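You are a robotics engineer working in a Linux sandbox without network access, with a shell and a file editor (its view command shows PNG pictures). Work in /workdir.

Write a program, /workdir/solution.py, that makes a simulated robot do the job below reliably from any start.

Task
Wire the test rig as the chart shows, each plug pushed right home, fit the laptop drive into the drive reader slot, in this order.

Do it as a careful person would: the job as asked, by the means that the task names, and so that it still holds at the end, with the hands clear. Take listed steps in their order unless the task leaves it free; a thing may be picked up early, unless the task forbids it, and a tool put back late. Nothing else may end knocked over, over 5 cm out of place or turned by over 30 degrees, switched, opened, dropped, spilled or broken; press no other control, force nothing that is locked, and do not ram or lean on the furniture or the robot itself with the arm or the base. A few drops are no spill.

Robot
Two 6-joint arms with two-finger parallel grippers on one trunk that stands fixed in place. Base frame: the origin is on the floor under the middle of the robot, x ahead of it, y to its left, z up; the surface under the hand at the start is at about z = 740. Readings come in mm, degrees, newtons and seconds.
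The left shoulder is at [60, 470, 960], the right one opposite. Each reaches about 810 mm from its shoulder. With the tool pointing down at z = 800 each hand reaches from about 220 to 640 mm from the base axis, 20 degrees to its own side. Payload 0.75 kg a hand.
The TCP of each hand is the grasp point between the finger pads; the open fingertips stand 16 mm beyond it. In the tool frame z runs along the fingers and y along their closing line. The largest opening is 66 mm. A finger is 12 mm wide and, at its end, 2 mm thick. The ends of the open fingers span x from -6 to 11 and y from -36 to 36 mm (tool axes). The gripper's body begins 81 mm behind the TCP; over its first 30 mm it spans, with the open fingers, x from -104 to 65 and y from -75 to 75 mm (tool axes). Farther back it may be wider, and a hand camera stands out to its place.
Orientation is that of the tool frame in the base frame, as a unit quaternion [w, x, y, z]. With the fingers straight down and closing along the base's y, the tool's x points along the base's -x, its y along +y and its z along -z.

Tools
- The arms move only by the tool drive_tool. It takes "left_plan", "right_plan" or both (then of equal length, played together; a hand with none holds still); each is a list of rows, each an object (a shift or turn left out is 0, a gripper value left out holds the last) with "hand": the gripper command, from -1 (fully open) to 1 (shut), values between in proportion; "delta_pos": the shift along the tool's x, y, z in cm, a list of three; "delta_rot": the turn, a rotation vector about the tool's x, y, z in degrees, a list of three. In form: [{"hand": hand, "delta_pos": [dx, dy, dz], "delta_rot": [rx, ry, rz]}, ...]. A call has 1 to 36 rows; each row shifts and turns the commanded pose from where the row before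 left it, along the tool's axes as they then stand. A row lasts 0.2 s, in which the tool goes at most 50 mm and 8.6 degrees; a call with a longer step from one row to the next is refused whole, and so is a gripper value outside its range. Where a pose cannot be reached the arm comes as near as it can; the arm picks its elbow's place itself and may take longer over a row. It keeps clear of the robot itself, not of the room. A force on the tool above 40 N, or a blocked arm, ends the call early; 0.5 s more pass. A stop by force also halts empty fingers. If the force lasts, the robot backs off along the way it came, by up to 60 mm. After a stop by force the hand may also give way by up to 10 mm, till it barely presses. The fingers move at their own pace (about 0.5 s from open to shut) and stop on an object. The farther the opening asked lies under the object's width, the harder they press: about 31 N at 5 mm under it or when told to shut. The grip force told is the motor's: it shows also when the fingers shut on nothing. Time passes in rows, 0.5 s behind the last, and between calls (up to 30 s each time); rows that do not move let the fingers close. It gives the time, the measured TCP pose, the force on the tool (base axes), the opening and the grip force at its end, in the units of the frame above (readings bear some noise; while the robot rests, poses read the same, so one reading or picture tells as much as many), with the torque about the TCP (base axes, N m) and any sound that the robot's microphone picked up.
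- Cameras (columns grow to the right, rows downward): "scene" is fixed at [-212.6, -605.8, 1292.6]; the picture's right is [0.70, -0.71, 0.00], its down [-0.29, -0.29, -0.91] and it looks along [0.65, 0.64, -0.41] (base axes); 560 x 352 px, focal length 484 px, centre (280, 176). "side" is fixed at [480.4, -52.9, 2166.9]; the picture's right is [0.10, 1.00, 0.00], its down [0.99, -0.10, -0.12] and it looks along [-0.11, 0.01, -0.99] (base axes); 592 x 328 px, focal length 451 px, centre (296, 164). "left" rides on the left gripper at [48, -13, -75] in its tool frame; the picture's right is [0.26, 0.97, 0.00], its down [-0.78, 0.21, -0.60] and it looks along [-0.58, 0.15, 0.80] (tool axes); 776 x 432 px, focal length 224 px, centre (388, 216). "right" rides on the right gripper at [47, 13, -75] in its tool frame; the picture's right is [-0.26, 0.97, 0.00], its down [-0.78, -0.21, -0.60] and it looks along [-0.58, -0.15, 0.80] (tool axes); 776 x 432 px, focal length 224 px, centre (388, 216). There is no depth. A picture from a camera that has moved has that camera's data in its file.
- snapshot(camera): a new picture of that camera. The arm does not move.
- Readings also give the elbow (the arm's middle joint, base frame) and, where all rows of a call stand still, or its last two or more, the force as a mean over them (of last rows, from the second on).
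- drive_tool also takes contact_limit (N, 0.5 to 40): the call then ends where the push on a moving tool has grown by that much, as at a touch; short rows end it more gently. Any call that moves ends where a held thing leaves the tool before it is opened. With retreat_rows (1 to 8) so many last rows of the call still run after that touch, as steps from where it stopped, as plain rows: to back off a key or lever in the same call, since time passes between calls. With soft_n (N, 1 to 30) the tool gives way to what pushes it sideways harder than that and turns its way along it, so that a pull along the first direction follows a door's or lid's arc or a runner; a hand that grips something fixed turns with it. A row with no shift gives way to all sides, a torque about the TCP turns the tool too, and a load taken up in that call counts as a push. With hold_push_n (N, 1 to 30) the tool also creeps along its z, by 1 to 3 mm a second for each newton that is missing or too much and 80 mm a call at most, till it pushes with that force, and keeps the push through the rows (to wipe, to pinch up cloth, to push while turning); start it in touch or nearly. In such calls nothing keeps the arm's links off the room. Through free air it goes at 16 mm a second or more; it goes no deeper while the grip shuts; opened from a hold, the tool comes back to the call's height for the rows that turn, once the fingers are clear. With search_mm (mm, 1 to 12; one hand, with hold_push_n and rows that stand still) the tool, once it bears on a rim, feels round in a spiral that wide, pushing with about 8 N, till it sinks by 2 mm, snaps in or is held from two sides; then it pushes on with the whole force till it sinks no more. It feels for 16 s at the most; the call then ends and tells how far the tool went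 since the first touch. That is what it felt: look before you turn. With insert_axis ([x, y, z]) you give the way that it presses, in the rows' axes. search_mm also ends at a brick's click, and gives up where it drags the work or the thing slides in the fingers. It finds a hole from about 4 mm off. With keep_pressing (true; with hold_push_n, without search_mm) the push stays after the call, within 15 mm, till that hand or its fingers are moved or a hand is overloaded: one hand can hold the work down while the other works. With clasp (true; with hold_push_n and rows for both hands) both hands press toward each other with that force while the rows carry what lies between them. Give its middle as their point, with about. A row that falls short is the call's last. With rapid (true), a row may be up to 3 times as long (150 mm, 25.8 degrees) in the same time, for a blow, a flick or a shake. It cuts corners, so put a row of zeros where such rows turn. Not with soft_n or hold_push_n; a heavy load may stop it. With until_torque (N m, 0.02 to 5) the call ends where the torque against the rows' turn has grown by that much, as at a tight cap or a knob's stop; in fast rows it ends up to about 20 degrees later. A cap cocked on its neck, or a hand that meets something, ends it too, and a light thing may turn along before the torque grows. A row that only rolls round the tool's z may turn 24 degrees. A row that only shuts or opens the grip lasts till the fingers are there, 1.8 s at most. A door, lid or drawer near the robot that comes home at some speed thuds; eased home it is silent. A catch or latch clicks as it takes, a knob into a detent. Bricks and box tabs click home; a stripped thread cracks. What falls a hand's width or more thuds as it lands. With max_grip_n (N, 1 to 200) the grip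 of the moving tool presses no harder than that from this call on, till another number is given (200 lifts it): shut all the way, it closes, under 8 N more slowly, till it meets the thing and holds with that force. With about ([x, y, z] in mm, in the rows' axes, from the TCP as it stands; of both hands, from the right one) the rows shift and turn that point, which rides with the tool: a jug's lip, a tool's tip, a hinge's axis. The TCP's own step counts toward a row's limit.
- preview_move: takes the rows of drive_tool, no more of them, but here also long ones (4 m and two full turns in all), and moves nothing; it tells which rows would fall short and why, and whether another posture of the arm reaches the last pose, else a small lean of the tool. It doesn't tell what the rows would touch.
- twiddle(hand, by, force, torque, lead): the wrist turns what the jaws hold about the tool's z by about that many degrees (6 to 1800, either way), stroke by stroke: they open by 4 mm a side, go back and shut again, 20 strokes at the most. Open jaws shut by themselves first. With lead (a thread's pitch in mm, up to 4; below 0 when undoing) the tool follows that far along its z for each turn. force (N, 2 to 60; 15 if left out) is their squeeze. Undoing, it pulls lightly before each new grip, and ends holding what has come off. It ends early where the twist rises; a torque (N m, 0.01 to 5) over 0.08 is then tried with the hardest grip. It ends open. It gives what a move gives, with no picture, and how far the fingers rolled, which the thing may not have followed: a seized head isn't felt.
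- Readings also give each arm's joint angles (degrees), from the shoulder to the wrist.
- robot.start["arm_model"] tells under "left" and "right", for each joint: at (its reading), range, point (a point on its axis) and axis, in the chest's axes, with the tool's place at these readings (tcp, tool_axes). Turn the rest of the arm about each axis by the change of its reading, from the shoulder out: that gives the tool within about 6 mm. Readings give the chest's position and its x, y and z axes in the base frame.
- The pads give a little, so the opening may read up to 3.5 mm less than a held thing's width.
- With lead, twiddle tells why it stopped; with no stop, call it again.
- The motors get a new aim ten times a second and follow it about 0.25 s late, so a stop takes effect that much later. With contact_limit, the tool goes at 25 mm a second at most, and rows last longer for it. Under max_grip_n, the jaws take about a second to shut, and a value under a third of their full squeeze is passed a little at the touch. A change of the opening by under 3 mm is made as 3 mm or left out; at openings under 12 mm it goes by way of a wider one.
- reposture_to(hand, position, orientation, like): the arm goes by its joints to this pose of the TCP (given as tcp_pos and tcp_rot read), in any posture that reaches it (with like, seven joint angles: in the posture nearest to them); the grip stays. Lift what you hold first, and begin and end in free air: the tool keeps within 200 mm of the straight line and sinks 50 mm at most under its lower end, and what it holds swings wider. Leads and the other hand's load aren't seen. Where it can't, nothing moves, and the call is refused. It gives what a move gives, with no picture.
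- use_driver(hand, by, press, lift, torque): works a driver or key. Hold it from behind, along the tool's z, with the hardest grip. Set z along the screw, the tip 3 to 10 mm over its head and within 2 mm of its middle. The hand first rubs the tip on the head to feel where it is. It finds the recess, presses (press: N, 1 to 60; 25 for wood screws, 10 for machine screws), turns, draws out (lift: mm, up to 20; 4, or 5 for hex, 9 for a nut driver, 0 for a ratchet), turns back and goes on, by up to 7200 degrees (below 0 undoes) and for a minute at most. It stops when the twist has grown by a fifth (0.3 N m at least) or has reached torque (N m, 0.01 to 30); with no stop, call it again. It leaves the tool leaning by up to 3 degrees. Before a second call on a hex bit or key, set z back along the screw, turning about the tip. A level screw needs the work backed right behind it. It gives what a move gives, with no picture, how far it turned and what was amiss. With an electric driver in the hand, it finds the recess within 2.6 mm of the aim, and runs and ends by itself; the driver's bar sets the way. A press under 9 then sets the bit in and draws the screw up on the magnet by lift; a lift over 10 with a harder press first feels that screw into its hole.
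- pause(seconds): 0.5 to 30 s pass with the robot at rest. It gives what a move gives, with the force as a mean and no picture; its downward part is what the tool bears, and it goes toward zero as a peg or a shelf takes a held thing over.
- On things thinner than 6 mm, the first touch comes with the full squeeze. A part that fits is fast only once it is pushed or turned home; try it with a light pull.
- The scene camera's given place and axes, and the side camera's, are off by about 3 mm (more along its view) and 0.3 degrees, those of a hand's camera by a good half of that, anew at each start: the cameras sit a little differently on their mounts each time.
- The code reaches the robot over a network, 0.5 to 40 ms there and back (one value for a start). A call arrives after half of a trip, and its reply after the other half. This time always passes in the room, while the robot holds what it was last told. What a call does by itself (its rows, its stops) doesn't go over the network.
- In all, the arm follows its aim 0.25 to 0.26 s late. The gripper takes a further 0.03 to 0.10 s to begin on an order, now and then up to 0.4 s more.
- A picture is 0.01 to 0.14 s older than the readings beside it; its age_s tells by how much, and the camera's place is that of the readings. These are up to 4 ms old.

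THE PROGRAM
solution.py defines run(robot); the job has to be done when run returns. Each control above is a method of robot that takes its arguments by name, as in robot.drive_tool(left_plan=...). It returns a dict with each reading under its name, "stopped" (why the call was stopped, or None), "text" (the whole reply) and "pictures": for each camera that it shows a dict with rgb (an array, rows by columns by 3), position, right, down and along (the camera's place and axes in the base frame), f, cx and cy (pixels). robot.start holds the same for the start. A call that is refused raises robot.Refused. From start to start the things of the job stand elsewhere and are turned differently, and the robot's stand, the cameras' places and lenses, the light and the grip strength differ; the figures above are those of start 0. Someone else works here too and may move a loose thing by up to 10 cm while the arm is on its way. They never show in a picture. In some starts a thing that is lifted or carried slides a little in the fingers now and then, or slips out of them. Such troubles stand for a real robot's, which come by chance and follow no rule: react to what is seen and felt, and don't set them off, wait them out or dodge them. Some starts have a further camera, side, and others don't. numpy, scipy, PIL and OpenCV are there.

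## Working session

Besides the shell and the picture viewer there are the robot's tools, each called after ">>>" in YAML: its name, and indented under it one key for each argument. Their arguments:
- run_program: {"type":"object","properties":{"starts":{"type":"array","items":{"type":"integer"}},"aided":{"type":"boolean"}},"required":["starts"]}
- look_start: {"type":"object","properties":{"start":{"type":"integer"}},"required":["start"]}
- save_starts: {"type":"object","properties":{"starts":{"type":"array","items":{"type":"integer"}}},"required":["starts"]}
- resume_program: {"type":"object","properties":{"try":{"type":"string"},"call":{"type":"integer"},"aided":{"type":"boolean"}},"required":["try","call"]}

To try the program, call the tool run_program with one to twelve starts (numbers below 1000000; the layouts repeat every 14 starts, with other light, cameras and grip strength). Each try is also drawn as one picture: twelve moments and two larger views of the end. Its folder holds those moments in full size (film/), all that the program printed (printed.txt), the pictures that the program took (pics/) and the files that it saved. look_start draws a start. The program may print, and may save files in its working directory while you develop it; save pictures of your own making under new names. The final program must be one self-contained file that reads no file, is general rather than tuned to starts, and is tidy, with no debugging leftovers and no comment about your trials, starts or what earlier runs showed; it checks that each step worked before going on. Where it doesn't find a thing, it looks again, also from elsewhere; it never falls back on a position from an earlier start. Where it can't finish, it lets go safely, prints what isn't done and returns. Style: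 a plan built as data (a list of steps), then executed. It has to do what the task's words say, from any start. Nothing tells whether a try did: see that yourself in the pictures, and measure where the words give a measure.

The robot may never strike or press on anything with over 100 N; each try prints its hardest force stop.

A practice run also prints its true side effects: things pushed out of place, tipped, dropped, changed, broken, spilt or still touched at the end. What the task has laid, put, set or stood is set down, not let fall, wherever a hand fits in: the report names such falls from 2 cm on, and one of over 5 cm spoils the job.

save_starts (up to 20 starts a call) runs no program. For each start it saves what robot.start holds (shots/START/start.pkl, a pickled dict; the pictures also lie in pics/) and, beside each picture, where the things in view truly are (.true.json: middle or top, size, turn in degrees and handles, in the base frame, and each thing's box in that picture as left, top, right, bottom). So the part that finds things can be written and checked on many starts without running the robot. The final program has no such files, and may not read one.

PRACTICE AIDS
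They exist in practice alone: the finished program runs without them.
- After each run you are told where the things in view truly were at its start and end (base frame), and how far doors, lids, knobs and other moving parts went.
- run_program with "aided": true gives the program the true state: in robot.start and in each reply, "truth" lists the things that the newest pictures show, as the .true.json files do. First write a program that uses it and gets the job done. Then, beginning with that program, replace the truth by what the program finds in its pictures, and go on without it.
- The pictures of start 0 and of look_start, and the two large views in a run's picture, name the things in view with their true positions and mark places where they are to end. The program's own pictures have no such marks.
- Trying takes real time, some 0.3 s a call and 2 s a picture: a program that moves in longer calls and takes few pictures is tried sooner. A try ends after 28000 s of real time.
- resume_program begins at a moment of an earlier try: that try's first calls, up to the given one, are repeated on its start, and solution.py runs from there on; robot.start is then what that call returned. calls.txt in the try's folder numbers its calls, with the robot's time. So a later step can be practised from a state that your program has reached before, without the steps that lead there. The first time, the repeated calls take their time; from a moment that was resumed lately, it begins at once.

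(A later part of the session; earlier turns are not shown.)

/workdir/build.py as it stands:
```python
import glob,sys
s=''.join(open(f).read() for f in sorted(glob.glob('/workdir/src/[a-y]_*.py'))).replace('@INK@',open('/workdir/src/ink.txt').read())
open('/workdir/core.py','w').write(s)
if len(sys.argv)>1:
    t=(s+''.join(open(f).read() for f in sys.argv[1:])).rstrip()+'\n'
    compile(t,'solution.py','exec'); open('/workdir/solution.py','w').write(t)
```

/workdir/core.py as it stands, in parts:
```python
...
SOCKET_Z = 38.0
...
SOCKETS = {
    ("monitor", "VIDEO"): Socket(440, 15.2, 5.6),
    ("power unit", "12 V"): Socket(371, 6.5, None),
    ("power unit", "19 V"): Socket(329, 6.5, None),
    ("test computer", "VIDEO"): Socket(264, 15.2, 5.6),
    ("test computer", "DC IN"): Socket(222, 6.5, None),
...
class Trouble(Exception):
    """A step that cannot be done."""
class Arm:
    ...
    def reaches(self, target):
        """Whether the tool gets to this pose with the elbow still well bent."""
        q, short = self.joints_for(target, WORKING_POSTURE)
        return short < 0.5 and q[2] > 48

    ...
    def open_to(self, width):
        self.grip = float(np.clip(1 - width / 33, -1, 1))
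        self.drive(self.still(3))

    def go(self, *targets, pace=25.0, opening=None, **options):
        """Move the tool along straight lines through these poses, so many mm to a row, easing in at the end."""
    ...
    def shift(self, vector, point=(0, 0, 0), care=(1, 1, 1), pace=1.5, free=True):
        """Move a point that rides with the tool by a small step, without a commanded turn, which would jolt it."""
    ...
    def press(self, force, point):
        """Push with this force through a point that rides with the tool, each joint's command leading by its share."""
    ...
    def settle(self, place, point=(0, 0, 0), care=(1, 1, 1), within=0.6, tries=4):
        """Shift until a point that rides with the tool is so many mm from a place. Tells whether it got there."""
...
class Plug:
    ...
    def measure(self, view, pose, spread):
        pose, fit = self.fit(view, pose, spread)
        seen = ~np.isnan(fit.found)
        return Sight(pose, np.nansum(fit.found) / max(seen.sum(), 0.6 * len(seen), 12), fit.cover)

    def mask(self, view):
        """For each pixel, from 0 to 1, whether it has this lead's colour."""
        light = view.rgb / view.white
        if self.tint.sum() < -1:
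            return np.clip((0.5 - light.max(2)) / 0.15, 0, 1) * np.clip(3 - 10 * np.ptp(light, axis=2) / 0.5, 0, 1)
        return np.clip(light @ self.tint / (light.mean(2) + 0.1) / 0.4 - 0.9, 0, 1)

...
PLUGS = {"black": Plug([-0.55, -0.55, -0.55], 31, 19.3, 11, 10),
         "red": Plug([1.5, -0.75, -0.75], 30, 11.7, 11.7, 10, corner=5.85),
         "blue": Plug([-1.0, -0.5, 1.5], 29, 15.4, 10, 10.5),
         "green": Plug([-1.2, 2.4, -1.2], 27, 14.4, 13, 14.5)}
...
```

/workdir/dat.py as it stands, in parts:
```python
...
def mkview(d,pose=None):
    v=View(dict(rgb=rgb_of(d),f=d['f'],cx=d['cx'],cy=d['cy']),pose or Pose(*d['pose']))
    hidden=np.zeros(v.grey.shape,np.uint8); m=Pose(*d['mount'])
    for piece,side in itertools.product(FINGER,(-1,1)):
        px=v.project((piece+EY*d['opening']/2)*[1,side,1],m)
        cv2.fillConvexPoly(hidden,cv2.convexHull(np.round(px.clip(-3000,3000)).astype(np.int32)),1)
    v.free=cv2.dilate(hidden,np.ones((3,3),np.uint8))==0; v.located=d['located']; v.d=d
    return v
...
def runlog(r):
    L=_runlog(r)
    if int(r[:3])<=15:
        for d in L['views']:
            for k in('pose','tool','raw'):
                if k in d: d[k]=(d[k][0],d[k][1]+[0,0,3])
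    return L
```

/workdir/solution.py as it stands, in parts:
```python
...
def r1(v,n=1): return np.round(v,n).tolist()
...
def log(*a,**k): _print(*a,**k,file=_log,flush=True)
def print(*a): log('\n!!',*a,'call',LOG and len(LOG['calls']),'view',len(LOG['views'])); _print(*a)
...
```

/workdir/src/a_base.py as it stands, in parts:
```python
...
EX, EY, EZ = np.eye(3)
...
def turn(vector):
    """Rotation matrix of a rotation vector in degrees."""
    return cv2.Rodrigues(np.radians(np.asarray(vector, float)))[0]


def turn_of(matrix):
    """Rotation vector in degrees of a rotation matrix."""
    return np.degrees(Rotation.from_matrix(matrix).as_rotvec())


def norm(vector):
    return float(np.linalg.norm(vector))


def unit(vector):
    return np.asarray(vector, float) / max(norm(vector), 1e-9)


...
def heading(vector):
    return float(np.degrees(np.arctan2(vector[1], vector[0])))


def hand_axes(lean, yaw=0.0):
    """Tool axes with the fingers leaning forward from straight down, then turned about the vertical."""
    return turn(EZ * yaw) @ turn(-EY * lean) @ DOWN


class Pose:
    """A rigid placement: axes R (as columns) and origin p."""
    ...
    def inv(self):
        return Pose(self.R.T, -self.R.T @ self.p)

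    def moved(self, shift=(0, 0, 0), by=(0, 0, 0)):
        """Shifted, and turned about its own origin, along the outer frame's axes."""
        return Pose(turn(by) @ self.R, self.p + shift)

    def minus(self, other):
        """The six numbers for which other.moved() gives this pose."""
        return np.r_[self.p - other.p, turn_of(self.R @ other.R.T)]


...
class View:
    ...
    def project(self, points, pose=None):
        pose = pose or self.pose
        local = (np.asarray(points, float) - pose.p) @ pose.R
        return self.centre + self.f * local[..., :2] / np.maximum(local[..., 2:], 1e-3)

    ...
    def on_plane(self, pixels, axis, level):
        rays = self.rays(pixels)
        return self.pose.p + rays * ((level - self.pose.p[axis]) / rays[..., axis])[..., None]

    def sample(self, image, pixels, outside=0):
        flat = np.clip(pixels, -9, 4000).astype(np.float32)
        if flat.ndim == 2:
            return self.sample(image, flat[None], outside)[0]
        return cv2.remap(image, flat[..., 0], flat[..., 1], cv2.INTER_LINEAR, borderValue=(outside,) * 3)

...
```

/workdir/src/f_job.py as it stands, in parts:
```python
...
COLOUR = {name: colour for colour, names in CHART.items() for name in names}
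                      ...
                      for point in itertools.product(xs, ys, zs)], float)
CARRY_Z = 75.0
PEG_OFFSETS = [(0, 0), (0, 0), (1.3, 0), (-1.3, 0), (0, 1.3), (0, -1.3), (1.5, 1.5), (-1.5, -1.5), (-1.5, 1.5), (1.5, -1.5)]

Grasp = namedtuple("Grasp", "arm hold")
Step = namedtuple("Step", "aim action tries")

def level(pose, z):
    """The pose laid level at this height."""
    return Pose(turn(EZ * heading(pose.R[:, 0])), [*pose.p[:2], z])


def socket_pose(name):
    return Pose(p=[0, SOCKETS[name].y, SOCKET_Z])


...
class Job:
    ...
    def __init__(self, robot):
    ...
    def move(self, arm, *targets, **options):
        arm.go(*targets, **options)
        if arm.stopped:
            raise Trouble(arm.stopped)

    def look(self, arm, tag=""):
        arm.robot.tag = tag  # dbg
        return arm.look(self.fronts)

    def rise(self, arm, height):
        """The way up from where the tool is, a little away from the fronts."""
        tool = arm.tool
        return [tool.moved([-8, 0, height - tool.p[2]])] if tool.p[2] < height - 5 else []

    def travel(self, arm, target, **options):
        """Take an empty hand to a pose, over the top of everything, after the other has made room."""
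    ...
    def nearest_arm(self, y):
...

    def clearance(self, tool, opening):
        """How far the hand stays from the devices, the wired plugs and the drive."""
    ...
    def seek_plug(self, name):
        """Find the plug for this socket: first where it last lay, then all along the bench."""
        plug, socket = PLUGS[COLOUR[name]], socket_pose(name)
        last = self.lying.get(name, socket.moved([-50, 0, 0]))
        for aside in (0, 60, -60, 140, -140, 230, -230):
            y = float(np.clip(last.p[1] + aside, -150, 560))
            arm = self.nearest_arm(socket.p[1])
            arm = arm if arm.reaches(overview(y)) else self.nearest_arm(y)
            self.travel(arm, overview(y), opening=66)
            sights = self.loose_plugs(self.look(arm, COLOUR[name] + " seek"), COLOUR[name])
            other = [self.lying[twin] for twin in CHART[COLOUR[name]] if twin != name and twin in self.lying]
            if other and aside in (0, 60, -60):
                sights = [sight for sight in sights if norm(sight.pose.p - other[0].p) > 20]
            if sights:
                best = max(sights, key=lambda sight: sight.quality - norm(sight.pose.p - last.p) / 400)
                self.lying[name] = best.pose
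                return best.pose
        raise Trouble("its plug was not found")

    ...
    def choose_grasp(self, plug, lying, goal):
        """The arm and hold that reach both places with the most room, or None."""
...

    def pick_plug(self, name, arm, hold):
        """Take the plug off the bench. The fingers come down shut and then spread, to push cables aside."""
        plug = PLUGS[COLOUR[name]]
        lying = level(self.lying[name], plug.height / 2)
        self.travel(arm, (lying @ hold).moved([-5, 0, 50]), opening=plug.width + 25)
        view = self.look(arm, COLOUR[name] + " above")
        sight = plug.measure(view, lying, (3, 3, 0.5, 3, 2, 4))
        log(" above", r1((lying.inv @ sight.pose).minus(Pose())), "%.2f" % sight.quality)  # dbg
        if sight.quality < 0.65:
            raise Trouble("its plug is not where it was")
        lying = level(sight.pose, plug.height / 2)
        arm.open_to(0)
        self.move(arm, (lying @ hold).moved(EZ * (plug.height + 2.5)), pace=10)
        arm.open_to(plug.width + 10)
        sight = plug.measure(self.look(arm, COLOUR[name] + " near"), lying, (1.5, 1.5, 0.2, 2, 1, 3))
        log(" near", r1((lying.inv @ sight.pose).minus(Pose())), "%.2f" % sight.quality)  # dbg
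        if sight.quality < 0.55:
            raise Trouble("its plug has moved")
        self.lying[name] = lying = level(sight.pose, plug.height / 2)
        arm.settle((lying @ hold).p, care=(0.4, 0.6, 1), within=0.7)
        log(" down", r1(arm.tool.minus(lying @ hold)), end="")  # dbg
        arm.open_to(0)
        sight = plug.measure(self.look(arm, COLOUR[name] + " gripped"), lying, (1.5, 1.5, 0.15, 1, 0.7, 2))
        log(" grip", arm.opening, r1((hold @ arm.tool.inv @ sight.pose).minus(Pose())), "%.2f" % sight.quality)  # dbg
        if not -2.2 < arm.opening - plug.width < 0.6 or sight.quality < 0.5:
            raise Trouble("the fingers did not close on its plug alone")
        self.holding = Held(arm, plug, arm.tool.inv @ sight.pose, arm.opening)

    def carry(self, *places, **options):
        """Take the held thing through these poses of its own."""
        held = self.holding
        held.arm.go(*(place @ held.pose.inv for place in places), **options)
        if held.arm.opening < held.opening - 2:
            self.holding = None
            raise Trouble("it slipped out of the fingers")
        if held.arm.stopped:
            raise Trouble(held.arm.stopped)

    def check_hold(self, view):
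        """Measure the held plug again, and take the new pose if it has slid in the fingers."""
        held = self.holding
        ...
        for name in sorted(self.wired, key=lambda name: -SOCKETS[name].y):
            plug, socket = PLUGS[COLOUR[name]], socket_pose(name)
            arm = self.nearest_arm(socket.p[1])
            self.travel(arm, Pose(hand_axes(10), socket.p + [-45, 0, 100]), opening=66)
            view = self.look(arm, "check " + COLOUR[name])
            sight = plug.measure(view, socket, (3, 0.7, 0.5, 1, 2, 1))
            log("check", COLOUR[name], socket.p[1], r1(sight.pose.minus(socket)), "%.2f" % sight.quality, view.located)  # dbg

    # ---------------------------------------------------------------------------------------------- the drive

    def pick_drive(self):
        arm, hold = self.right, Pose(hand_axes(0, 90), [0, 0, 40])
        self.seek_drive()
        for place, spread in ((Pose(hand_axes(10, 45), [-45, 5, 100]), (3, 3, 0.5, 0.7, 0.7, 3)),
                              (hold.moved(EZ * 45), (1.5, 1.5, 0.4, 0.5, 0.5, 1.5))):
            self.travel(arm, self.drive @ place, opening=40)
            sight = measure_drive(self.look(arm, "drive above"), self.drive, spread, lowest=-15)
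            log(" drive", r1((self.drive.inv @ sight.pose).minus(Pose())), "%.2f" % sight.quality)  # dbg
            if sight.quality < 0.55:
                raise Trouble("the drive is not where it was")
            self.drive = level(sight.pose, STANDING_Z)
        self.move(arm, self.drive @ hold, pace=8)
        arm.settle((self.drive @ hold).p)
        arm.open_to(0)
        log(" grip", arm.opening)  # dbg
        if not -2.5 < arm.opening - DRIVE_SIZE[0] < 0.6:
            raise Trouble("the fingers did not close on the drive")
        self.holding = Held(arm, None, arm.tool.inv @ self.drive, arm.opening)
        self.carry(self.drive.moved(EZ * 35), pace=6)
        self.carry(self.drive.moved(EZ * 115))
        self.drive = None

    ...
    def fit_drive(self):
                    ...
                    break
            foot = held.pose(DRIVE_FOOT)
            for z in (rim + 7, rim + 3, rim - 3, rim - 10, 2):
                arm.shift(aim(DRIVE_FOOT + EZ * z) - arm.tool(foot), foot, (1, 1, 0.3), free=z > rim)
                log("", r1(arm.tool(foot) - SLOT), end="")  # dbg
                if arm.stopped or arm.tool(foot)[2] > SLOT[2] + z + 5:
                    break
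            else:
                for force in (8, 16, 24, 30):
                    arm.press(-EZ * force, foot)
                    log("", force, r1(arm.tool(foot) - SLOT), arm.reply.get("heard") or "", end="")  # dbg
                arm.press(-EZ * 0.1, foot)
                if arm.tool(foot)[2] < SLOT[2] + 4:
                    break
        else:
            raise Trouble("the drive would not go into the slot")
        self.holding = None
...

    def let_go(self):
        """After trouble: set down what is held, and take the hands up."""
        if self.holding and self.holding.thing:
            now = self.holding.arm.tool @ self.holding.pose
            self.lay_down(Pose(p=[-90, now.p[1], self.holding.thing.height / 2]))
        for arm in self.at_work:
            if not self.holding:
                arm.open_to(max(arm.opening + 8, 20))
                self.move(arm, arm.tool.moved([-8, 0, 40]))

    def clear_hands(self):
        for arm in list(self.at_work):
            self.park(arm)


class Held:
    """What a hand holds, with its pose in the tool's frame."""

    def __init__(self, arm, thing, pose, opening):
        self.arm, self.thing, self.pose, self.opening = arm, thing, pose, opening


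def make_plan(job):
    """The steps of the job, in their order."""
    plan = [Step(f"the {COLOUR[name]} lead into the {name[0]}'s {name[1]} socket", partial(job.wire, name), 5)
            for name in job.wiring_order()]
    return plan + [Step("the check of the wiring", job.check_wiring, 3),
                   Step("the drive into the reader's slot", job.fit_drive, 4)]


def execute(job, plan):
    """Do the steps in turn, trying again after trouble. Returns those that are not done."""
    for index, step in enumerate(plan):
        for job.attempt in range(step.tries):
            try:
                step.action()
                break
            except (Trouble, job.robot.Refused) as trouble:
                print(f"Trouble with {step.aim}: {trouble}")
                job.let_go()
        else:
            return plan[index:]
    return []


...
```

View /workdir/tmp/f.png

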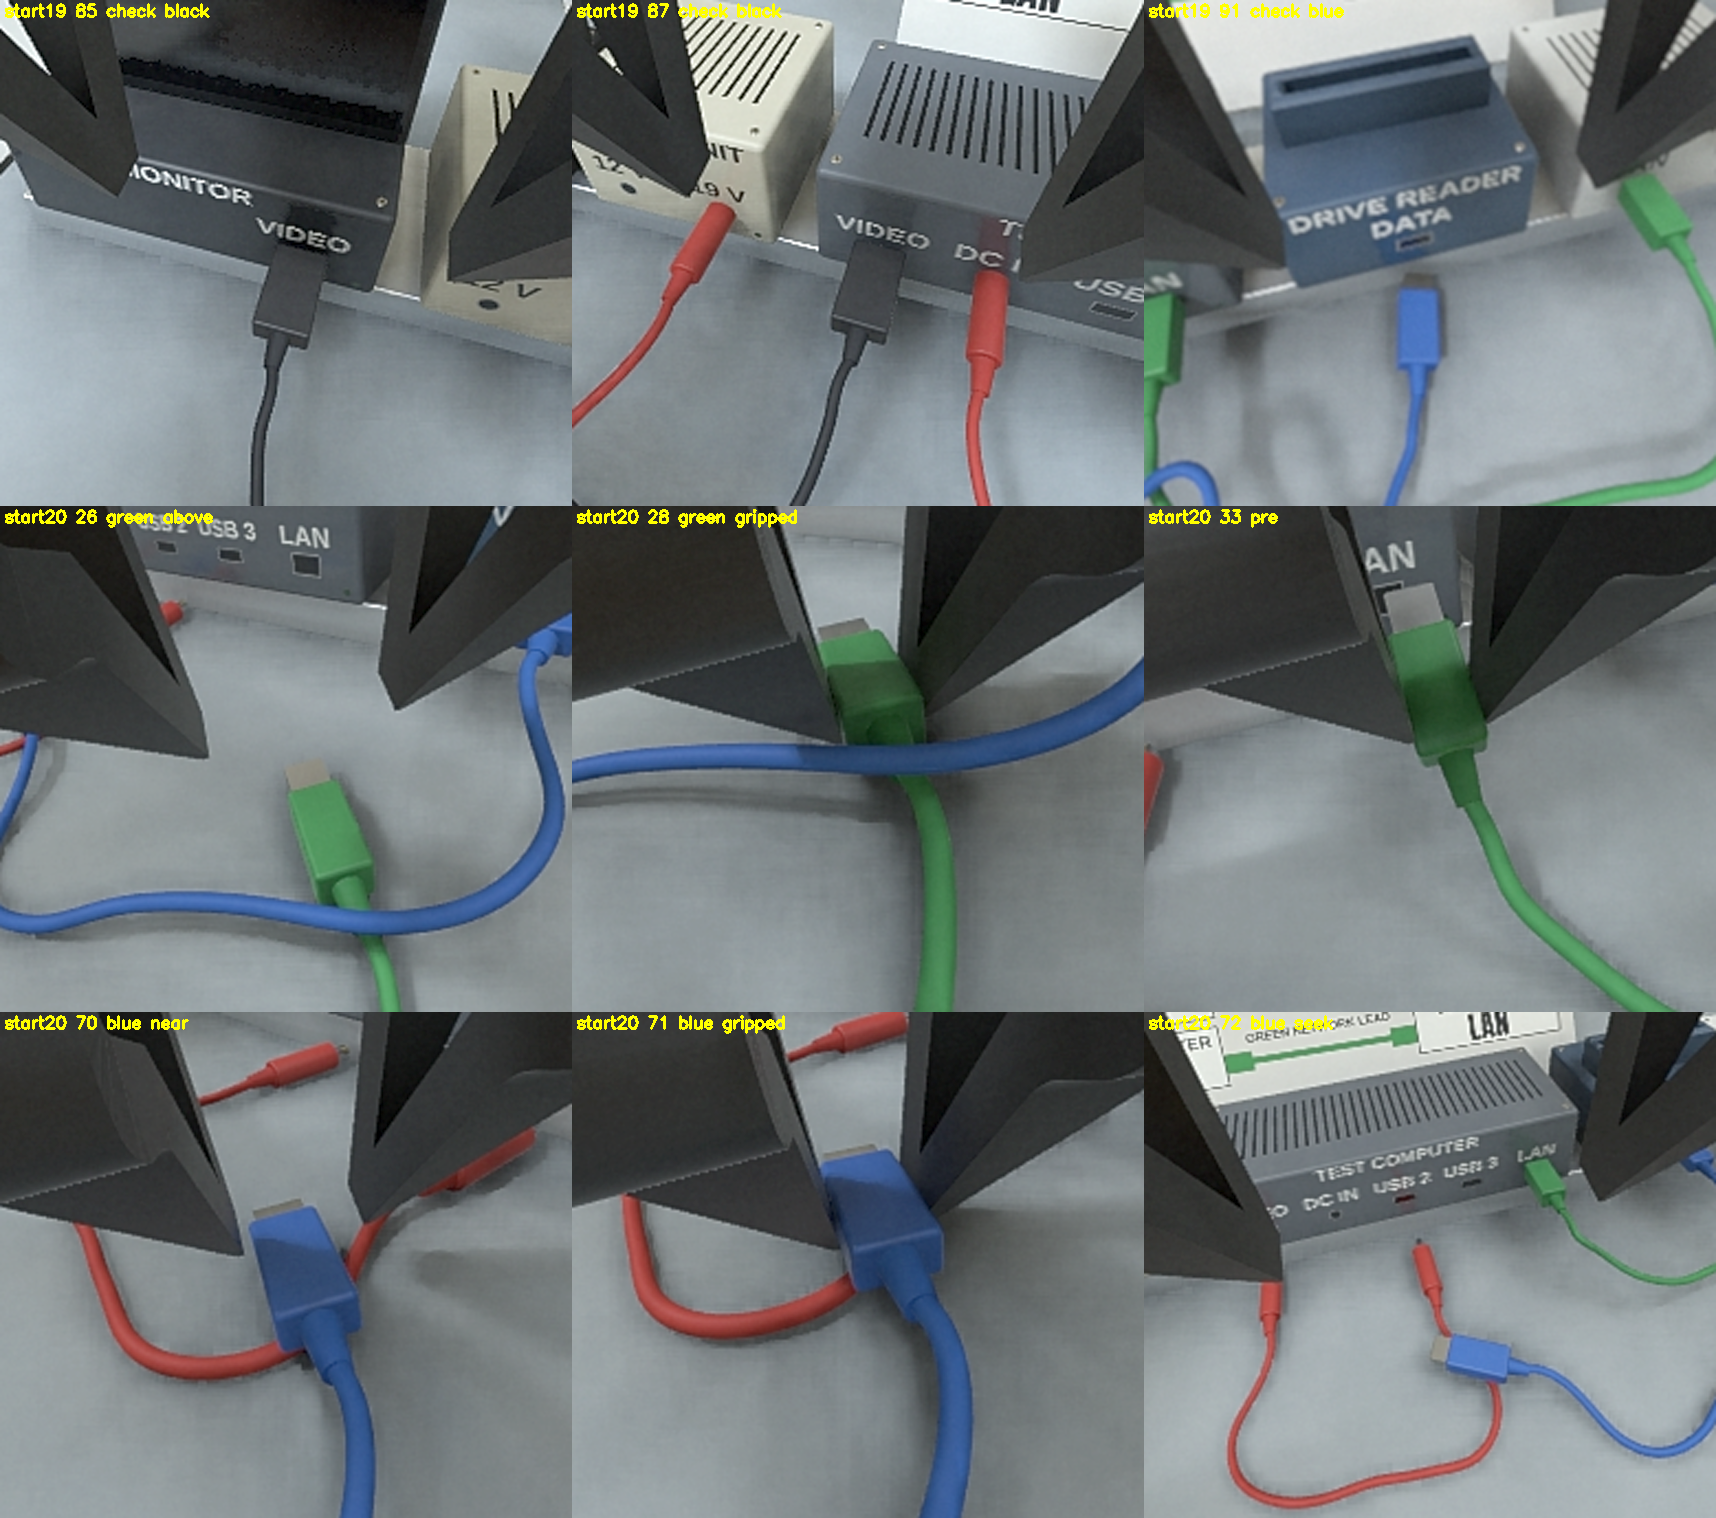

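```bash
cd /workdir && python - <<'E'
s=open('src/f_job.py').read()
a=s.index('    def pick_plug(self'); b=s.index('    # ---------------------------------------------------------------------------------------------- the drive')
s=s[:a]+'''    def pick_plug(self, name, arm, hold):
        """Grip the plug. The fingers come down shut and then spread, to push cables aside. Gives the last picture."""
        plug, lying = PLUGS[COLOUR[name]], self.lying[name]
        self.travel(arm, (lying @ hold).moved([-5, 0, 50]), opening=plug.width + 25)
        view = self.look(arm, COLOUR[name] + " above")
        sight = max((plug.measure(view, lying, (3, 3, up, 3, 4 * up, 4)) for up in (0.5, 2.0)), key=lambda sight: round(sight.quality, 1))
        log(" above", r1((lying.inv @ sight.pose).minus(Pose())), "%.2f" % sight.quality)  # dbg
        if sight.quality < 0.6:
            raise Trouble("its plug is not where it was")
        self.lying[name] = lying = level(sight.pose, lying.p[2])
        arm.open_to(0)
        self.move(arm, (lying @ hold).moved(EZ * (sight.pose.p[2] - lying.p[2] + plug.height + 2.5)), pace=10)
        arm.open_to(plug.width + 13)
        sight = plug.measure(self.look(arm, COLOUR[name] + " near"), sight.pose, (2, 2, 0.5, 3, 2, 4))
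        log(" near", r1((lying.inv @ sight.pose).minus(Pose())), "%.2f" % sight.quality)  # dbg
        if sight.quality < 0.5:
            raise Trouble("its plug has moved")
        self.lying[name] = lying = level(sight.pose, lying.p[2])
        target = lying @ hold
        self.move(arm, target.moved(EZ * 3), pace=5)
        if arm.tool.p[2] > target.p[2] + 8:
            raise Trouble("the fingers did not get down beside its plug")
        arm.settle(target.p, care=(0.4, 0.6, 1), within=0.7, tries=3)
        log(" down", r1(arm.tool.minus(target)), end="")  # dbg
        arm.open_to(0)
        log(" grip", arm.opening, end="")  # dbg
        if not -2.2 < arm.opening - plug.width < 0.6:
            raise Trouble("the fingers did not close on its plug alone")
        along, _, up = (hold @ arm.tool.inv @ sight.pose).p
        self.holding = Held(arm, plug, hold, hold.inv @ Pose(p=[along, 0, up]), arm.opening)
        view = self.look(arm, COLOUR[name] + " gripped")
        self.check_hold(view)
        log()  # dbg
        return view

    def draw_out(self, view):
        """If a cable lies across the gripped plug, slide the plug from under it, so that it is not lifted along."""
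        held = self.holding
        plug, now = held.thing, held.arm.tool @ held.pose
        others = np.max([other.mask(view) for other in PLUGS.values() if other is not plug], 0) * view.free

        def crossed(xs, ups):
            points = np.array(list(itertools.product(xs, (-3, 0, 3), ups))) + EZ * plug.height / 2
            return (view.sample(np.float32(others), view.project(now(points))) > 0.5).sum() > 3

        if crossed(np.arange(-plug.length - 35, -plug.length + 12), [-3]):
            distances = (40, 30, 20, 10)
        elif crossed(np.arange(-8, plug.nose, 2), range(0, 25, 3)):
            distances = (-30, -20)
        else:
            return
        for distance in distances:
            place = level(now @ Pose(p=EX * distance), now.p[2] + 3)
            tool = held.arm.tool.moved(place.p - now.p)
            if place(EX * plug.nose)[0] < -12 and self.clearance(tool, plug.width) > 3 and held.arm.reaches(tool):
                log(" draw out", distance)  # dbg
                return self.carry(tool @ held.pose, pace=8)

    def carry(self, *places, **options):
        """Take the held thing through these poses of its own."""
        held = self.holding
        held.arm.go(*(place @ held.pose.inv for place in places), **options)
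        self.check_grip()
        if held.arm.stopped:
            raise Trouble(held.arm.stopped)

    def check_grip(self):
        if self.holding.arm.opening < self.holding.opening - 2:
            self.holding = None
            raise Trouble("it slipped out of the fingers")

    def check_hold(self, view):
        """Measure how the plug sits in the fingers. Tells whether that is as it was thought to."""
        self.check_grip()
        held = self.holding
        plug, expected = held.thing, held.arm.tool @ held.pose
        spread, pivot = (3, 0.4, 2, 0.7, 8, 0.7), Pose(p=expected.inv(held.arm.tool(EZ * 10)))
        sight = plug.measure(view, expected, spread)
        for along, pitch in ((0, -18), (0, 18), (-6, 0), (6, 0), (0, -36), (0, 36)):
            if sight.quality < 0.62:
                guess = expected @ pivot @ Pose(turn(EY * pitch), EX * along) @ pivot.inv
                sight = max(sight, plug.measure(view, guess, spread), key=lambda sight: sight.quality)
        pose = sight.pose.moved(0.6 * unit(sight.pose.p - view.pose.p))
        change = (expected.inv @ pose).minus(Pose())
        log("  hold %.2f" % sight.quality, r1(change), "" if view.located else "NL", end="")  # dbg
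        if sight.quality > 0.5:
            held.pose = held.arm.tool.inv @ pose
        if not (sight.quality > 0.5 and norm(change[:3]) < 1.5 and norm(change[3:]) < 3): log(" SLID", end="")  # dbg
        return sight.quality > 0.5 and norm(change[:3]) < 1.5 and norm(change[3:]) < 3

    def line_up(self, aim):
        """Bring the held plug's nose to the mouth of the socket. Tells whether the plug kept its seat in the fingers."""
        held = self.holding
        arm, plug = held.arm, held.thing
        home = aim @ held.pose.inv
        if norm(turn_of((held.hold @ held.pose).R)) > 16 or self.clearance(home, plug.width) < -1 or not arm.reaches(home):
            raise Trouble("its plug has slid too far in the fingers")
        self.carry(aim.moved([-40 - plug.nose, 0, 6]), aim.moved([-24 - plug.nose, 0, 2]))
        if not self.check_hold(self.look(arm, "pre")):
            return False
        for x in (-14, -9, -5, -2, 1.5):
            nose = held.pose(EX * plug.nose)
            arm.shift(aim([x, 0, 0.1 * max(-x - 5, 0)]) - arm.tool(nose), nose, (0.3, 1, 1), free=x < 0)
            if x == -9 and not self.check_hold(self.look(arm, "close")):
                return False
            if x == -2: log("\\n  at", r1(aim.p[1:] - [round(aim.p[1] / 1e9), 38]), r1(arm.tool(nose) - aim.p), r1(turn_of((arm.tool @ held.pose).R)), end="")  # dbg
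        log(" >", r1(arm.tool(nose) - aim.p), end="")  # dbg
        return True

    def push_home(self, aim):
        """Press the lined-up plug ever harder, rocking it if it binds. Tells whether it snapped home."""
        arm, plug = self.holding.arm, self.holding.thing
        nose, depths, home = self.holding.pose(EX * plug.nose), [], False
        for push in PUSHES:
            arm.press(np.array(push, float), nose)
            depths.append(arm.tool(nose)[0])
            home = "snap" in str(arm.reply.get("heard")) and depths[-1] > plug.nose - 4
            log("", push[0], r1(arm.tool(nose) - aim.p), round(norm(arm.force)), arm.reply.get("heard") or "", "STOP" if arm.stopped else "", end="")  # dbg
            on_rim = push[0] >= 14 and depths[-1] < 4 and depths[-1] - depths[0] < 0.15 * push[0] - 1.5
            if home or on_rim or arm.stopped:
                break
        log()  # dbg
        arm.press(EX * 0.1, nose)
        self.check_grip()
        if not home:
            self.carry(aim.moved([-20 - plug.nose, 0, 0]), pace=4)
        return home

    def plug_in(self, name):
        """Put the held plug into this socket and let go of it."""
        socket, offsets = socket_pose(name), list(OFFSETS)
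        self.lying[name] = Pose(p=[-50, socket.p[1], self.holding.thing.height / 2])
        for _ in range(2 * len(OFFSETS)):
            aim = socket.moved([0, *offsets[0]])
            if self.line_up(aim):
                if self.push_home(aim):
                    self.wired.add(name)
                    del self.lying[name]
                    return self.release()
                offsets = offsets[1:]
                if not offsets:
                    break
        raise Trouble("its plug would not go in")

    def release(self):
        """Open the fingers and take the hand up and back."""
        held, self.holding = self.holding, None
        held.arm.open_to(held.opening + 12)
        self.move(held.arm, held.arm.tool.moved([-8, 0, 25]), held.arm.tool.moved([-20, 0, 55]))

    def bring_over(self, place):
        """Lift the held plug clear of the cables and take it over a place, with the hand as for a level plug."""
        held = self.holding
        now, tool = held.arm.tool @ held.pose, place.moved(EZ * (CARRY_Z - place.p[2])) @ held.hold
        self.carry(now.moved([-8, 0, CARRY_Z - now.p[2]]), tool @ held.pose)

    def lay_down(self, place):
        """Set the held plug down on the bench."""
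        held = self.holding
        self.bring_over(place)
        rest = place @ held.hold @ held.pose
        lowest = rest(np.vstack([held.thing.body, held.thing.boot, held.thing.body + EX * held.thing.nose]))[:, 2].min()
        self.carry(rest.moved(EZ * (max(-lowest, 0) + 1.5)), pace=12)
        self.release()

    def take(self, name, goal):
        """Pick the plug up in a hold that also suits its goal. Tells whether there is such a hold."""
        grasp = self.choose_grasp(PLUGS[COLOUR[name]], self.lying[name], goal)
        if grasp:
            self.draw_out(self.pick_plug(name, *grasp))
        return grasp is not None

    def wire(self, name):
        """Put the chart's plug into this socket. If no arm reaches both, the plug is first laid between them."""
        socket = socket_pose(name)
        self.seek_plug(name)
        log("==", COLOUR[name], socket.p[1], r1(self.lying[name].p[:2]), round(heading(self.lying[name].R[:, 0])), "t=%d" % self.robot.t)  # dbg
        if not self.take(name, socket):
            between = Pose(p=[-90, self.left.middle, PLUGS[COLOUR[name]].height / 2])
            if not self.take(name, between):
                raise Trouble("its plug lies out of reach")
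            self.lying[name] = between
            self.lay_down(between)
            self.seek_plug(name)
            if not self.take(name, socket):
                raise Trouble("its plug lies out of reach")
        self.bring_over(socket.moved([-65, 0, 0]))
        self.plug_in(name)

    def plug_at(self, name):
        """The pose of the plug in this socket, or None if none is seen there from two sides."""
        plug, socket = PLUGS[COLOUR[name]], socket_pose(name)
        arm = self.nearest_arm(socket.p[1])
        for lean, x, aside in ((10, -45, 0), (0, -35, 25 * arm.sign), (15, -70, 50 * arm.sign)):
            self.travel(arm, Pose(hand_axes(lean), socket.p + [x, aside, 100]), opening=66)
            view = self.look(arm, "check " + COLOUR[name])
            view.free &= view.on_plane(np.moveaxis(np.indices(view.free.shape)[::-1], 0, 2), 0, 0.0)[..., 2] < 12
            sight = plug.measure(view, socket, (3, 0.7, 0.7, 1, 2, 1.5))
            log("check", COLOUR[name], socket.p[1], r1(sight.pose.minus(socket)), "%.2f" % sight.quality, view.located)  # dbg
            if sight.quality > 0.5:
                return sight.pose
        return None

    def check_wiring(self):
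        """Look at every socket, and mend what has come loose, until all are home."""
        for _ in range(4):
            poses = {name: self.plug_at(name) for name in sorted(COLOUR, key=lambda name: -SOCKETS[name].y)}
            self.wired = {name for name, pose in poses.items() if pose and pose.p[0] > -2.5}
            if len(self.wired) == len(poses):
                return
            for name in poses.keys() - self.wired:
                if poses[name]:
                    self.lying[name] = level(poses[name], SOCKET_Z)
                    self.pick_plug(name, *self.choose_grasp(PLUGS[COLOUR[name]], self.lying[name], socket_pose(name)))
                    self.plug_in(name)
                else:
                    self.wire(name)
        raise Trouble("plugs keep coming loose")

'''+s[b:]
s=s.replace('''CARRY_Z = 75.0
PEG_OFFSETS = [(0, 0), (0, 0), (1.3, 0), (-1.3, 0), (0, 1.3), (0, -1.3), (1.5, 1.5), (-1.5, -1.5), (-1.5, 1.5), (1.5, -1.5)]
''','''CARRY_Z = 65.0
OFFSETS = [(0, 0), (0, 0), (0, -1), (1, 0), (-1, 0), (0, 1), (0, 0)]
PUSHES = [(6, 0, 0), (10, 0, 0), (14, 0, 0), (18, 0, 0), (22, 0, 0), (22, 3, 0), (22, -3, 0), (22, 0, 3), (22, 0, -3),
          (25, 0, 0), (25, 3, 0), (25, -3, 0), (25, 0, 3), (25, 0, -3), (30, 0, 0)]
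''').replace('PEG_OFFSETS','OFFSETS')
s=s.replace('''                self.lying[name] = best.pose
                return best.pose
''','''                self.lying[name] = level(best.pose, plug.height / 2)
                return
''')
s=s.replace('for force in (8, 16, 24, 30):','for force in (8, 16):').replace('Held(arm, None, arm.tool.inv','Held(arm, None, hold, arm.tool.inv')
s=s.replace('''    def __init__(self, arm, thing, pose, opening):
        self.arm, self.thing, self.pose, self.opening = arm, thing, pose, opening''','''    def __init__(self, arm, thing, hold, pose, opening):
        self.arm, self.thing, self.hold, self.pose, self.opening = arm, thing, hold, pose, opening''')
a=s.index('    def let_go(self'); b=s.index('    def clear_hands')
s=s[:a]+'''    def let_go(self):
        """After trouble: set down what is held, and take the hand up."""
        try:
            if self.holding and self.holding.thing:
                now = self.holding.arm.tool @ self.holding.pose
                self.lay_down(Pose(p=[-50, now.p[1], self.holding.thing.height / 2]))
        except Trouble:
            pass
        self.holding = None
        for arm in self.at_work:
            arm.open_to(max(arm.opening + 8, 20))
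            arm.go(*self.rise(arm, 100), arm.tool.moved([-10, 0, max(100 - arm.tool.p[2], 10)]))

'''+s[b:]
s=s.replace('''partial(job.wire, name), 5)''','''partial(job.wire, name), 4, False)''').replace('job.check_wiring, 3)','job.check_wiring, 5)')
s=s.replace('namedtuple("Step", "aim action tries")','namedtuple("Step", "aim action tries vital", defaults=[True])')
s=s.replace('''        else:
            return plan[index:]''','''        else:
            if step.vital:
                return plan[index:]''')
open('src/f_job.py','w').write(s)
E
python build.py src/y_dbg.txt && cat > an23.py <<'E'
from dat import *
for r in ('019_start15','019_start18','019_start19'):
    L=runlog(r); names=sorted(COLOUR,key=lambda n:-SOCKETS[n].y)
    for name,d in zip(names,[d for d in L['views'] if str(d['tag']).startswith('check')]):
        view=mkview(d); plug=PLUGS[COLOUR[name]]; socket=socket_pose(name)
        view.free &= view.on_plane(np.moveaxis(np.indices(view.free.shape)[::-1], 0, 2), 0, 0.0)[..., 2] < 12
        o=[]
        for dx in (0,5):
            s=plug.measure(view,socket.moved([dx,0,0]),(3,.7,.7,1,2,1.5)); o+=[s.pose.minus(socket)[[0,2,4]],round(s.quality,2)]
        print(r[-2:],COLOUR[name],*o)
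E
python an23.py
```

```text
15 black [-1.07  0.03 -0.09] 0.89 [-1.02 -0.02 -0.24] 0.92
15 red [ 1.2  -0.14 -0.38] 0.8 [ 1.49 -0.17 -0.59] 0.76
15 black [-0.58  0.13  0.4 ] 0.76 [-0.49  0.01  0.04] 0.73
15 red [1.76 0.04 0.22] 0.76 [ 2.26 -0.01 -0.03] 0.72
15 blue [-0.73  0.18  0.72] 0.87 [-0.72  0.1   0.47] 0.83
15 green [-0.64  0.02  0.22] 0.82 [-0.44 -0.01  0.38] 0.74
15 blue [-0.12  0.26  0.81] 0.83 [-0.22  0.15  0.44] 0.78
15 green [-0.49  0.11  0.35] 0.83 [-0.12  0.11  0.27] 0.76
18 black [-1.31  0.25  0.59] 0.92 [4.62 0.21 0.59] 0.49
18 red [ 1.58 -0.08 -0.22] 0.78 [ 1.57 -0.13 -0.45] 0.78
18 black [-1.28 -0.09 -0.29] 0.95 [-1.16 -0.21 -0.61] 0.88
18 red [ 2.01 -0.01  0.19] 0.76 [ 1.69 -0.09 -0.11] 0.78
18 blue [-0.46  0.21  0.58] 0.87 [-0.45  0.12  0.36] 0.9
18 green [-0.49  0.15  0.66] 0.82 [-0.42  0.04  0.45] 0.85
18 blue [-1.74  0.09  0.09] 0.91 [-1.62  0.02 -0.07] 0.88
18 green [-0.65  0.06  0.37] 0.82 [-0.58 -0.06  0.12] 0.85
19 black [-1.07  0.46  1.24] 0.95 [-0.96  0.37  1.02] 0.9
19 red [0.78 0.   0.1 ] 0.85 [ 1.25 -0.04 -0.13] 0.76
19 black [-0.84  0.22  0.48] 0.77 [-0.73  0.1   0.16] 0.69
19 red [ 1.15 -0.05  0.03] 0.82 [ 1.9  -0.07 -0.11] 0.78
19 blue [-0.67  0.31  0.72] 0.9 [-0.62  0.15  0.4 ] 0.83
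19 green [-0.74  0.09  0.72] 0.82 [-0.32  0.11  0.42] 0.72
19 blue [ 0.39 -0.02 -0.03] 0.29 [ 5.23  0.   -0.02] 0.13
19 green [-0.12 -0.07  0.16] 0.83 [0.83 0.04 0.03] 0.69
```

```bash
cd /workdir && ls && wc -l src/* && python build.py src/y_dbg.txt && python -c "import solution; print('ok')"
```

```text
an1.py
an10.py
an11.py
an12.py
an13.py
an14.py
an15.py
an16.py
an17.py
an18.py
an19.py
an2.py
an20.py
an21.py
an22.py
an23.py
an3.py
an4.py
an5.py
an6.py
an7.py
an8.py
an9.py
bm1.py
bm2.py
bm3.py
bm4.py
build.py
core.py
dat.py
e1.py
e2.py
e3.py
e4.py
e5.py
e6.py
explib.py
fing1.py
fing2.py
fing3.py
kin.py
log.txt
mkink.py
pics
runs
shots
sm.py
solution.py
src
start0
t1.py
tmp
tools.py
vv.py
  176 src/a_base.py
  164 src/b_rig.py
  275 src/c_arm.py
  102 src/d_plug.py
   41 src/e_drive.py
  555 src/f_job.py
   60 src/ink.txt
   32 src/x_dbg.txt
   40 src/y_dbg.txt
 1445 total
ok
```

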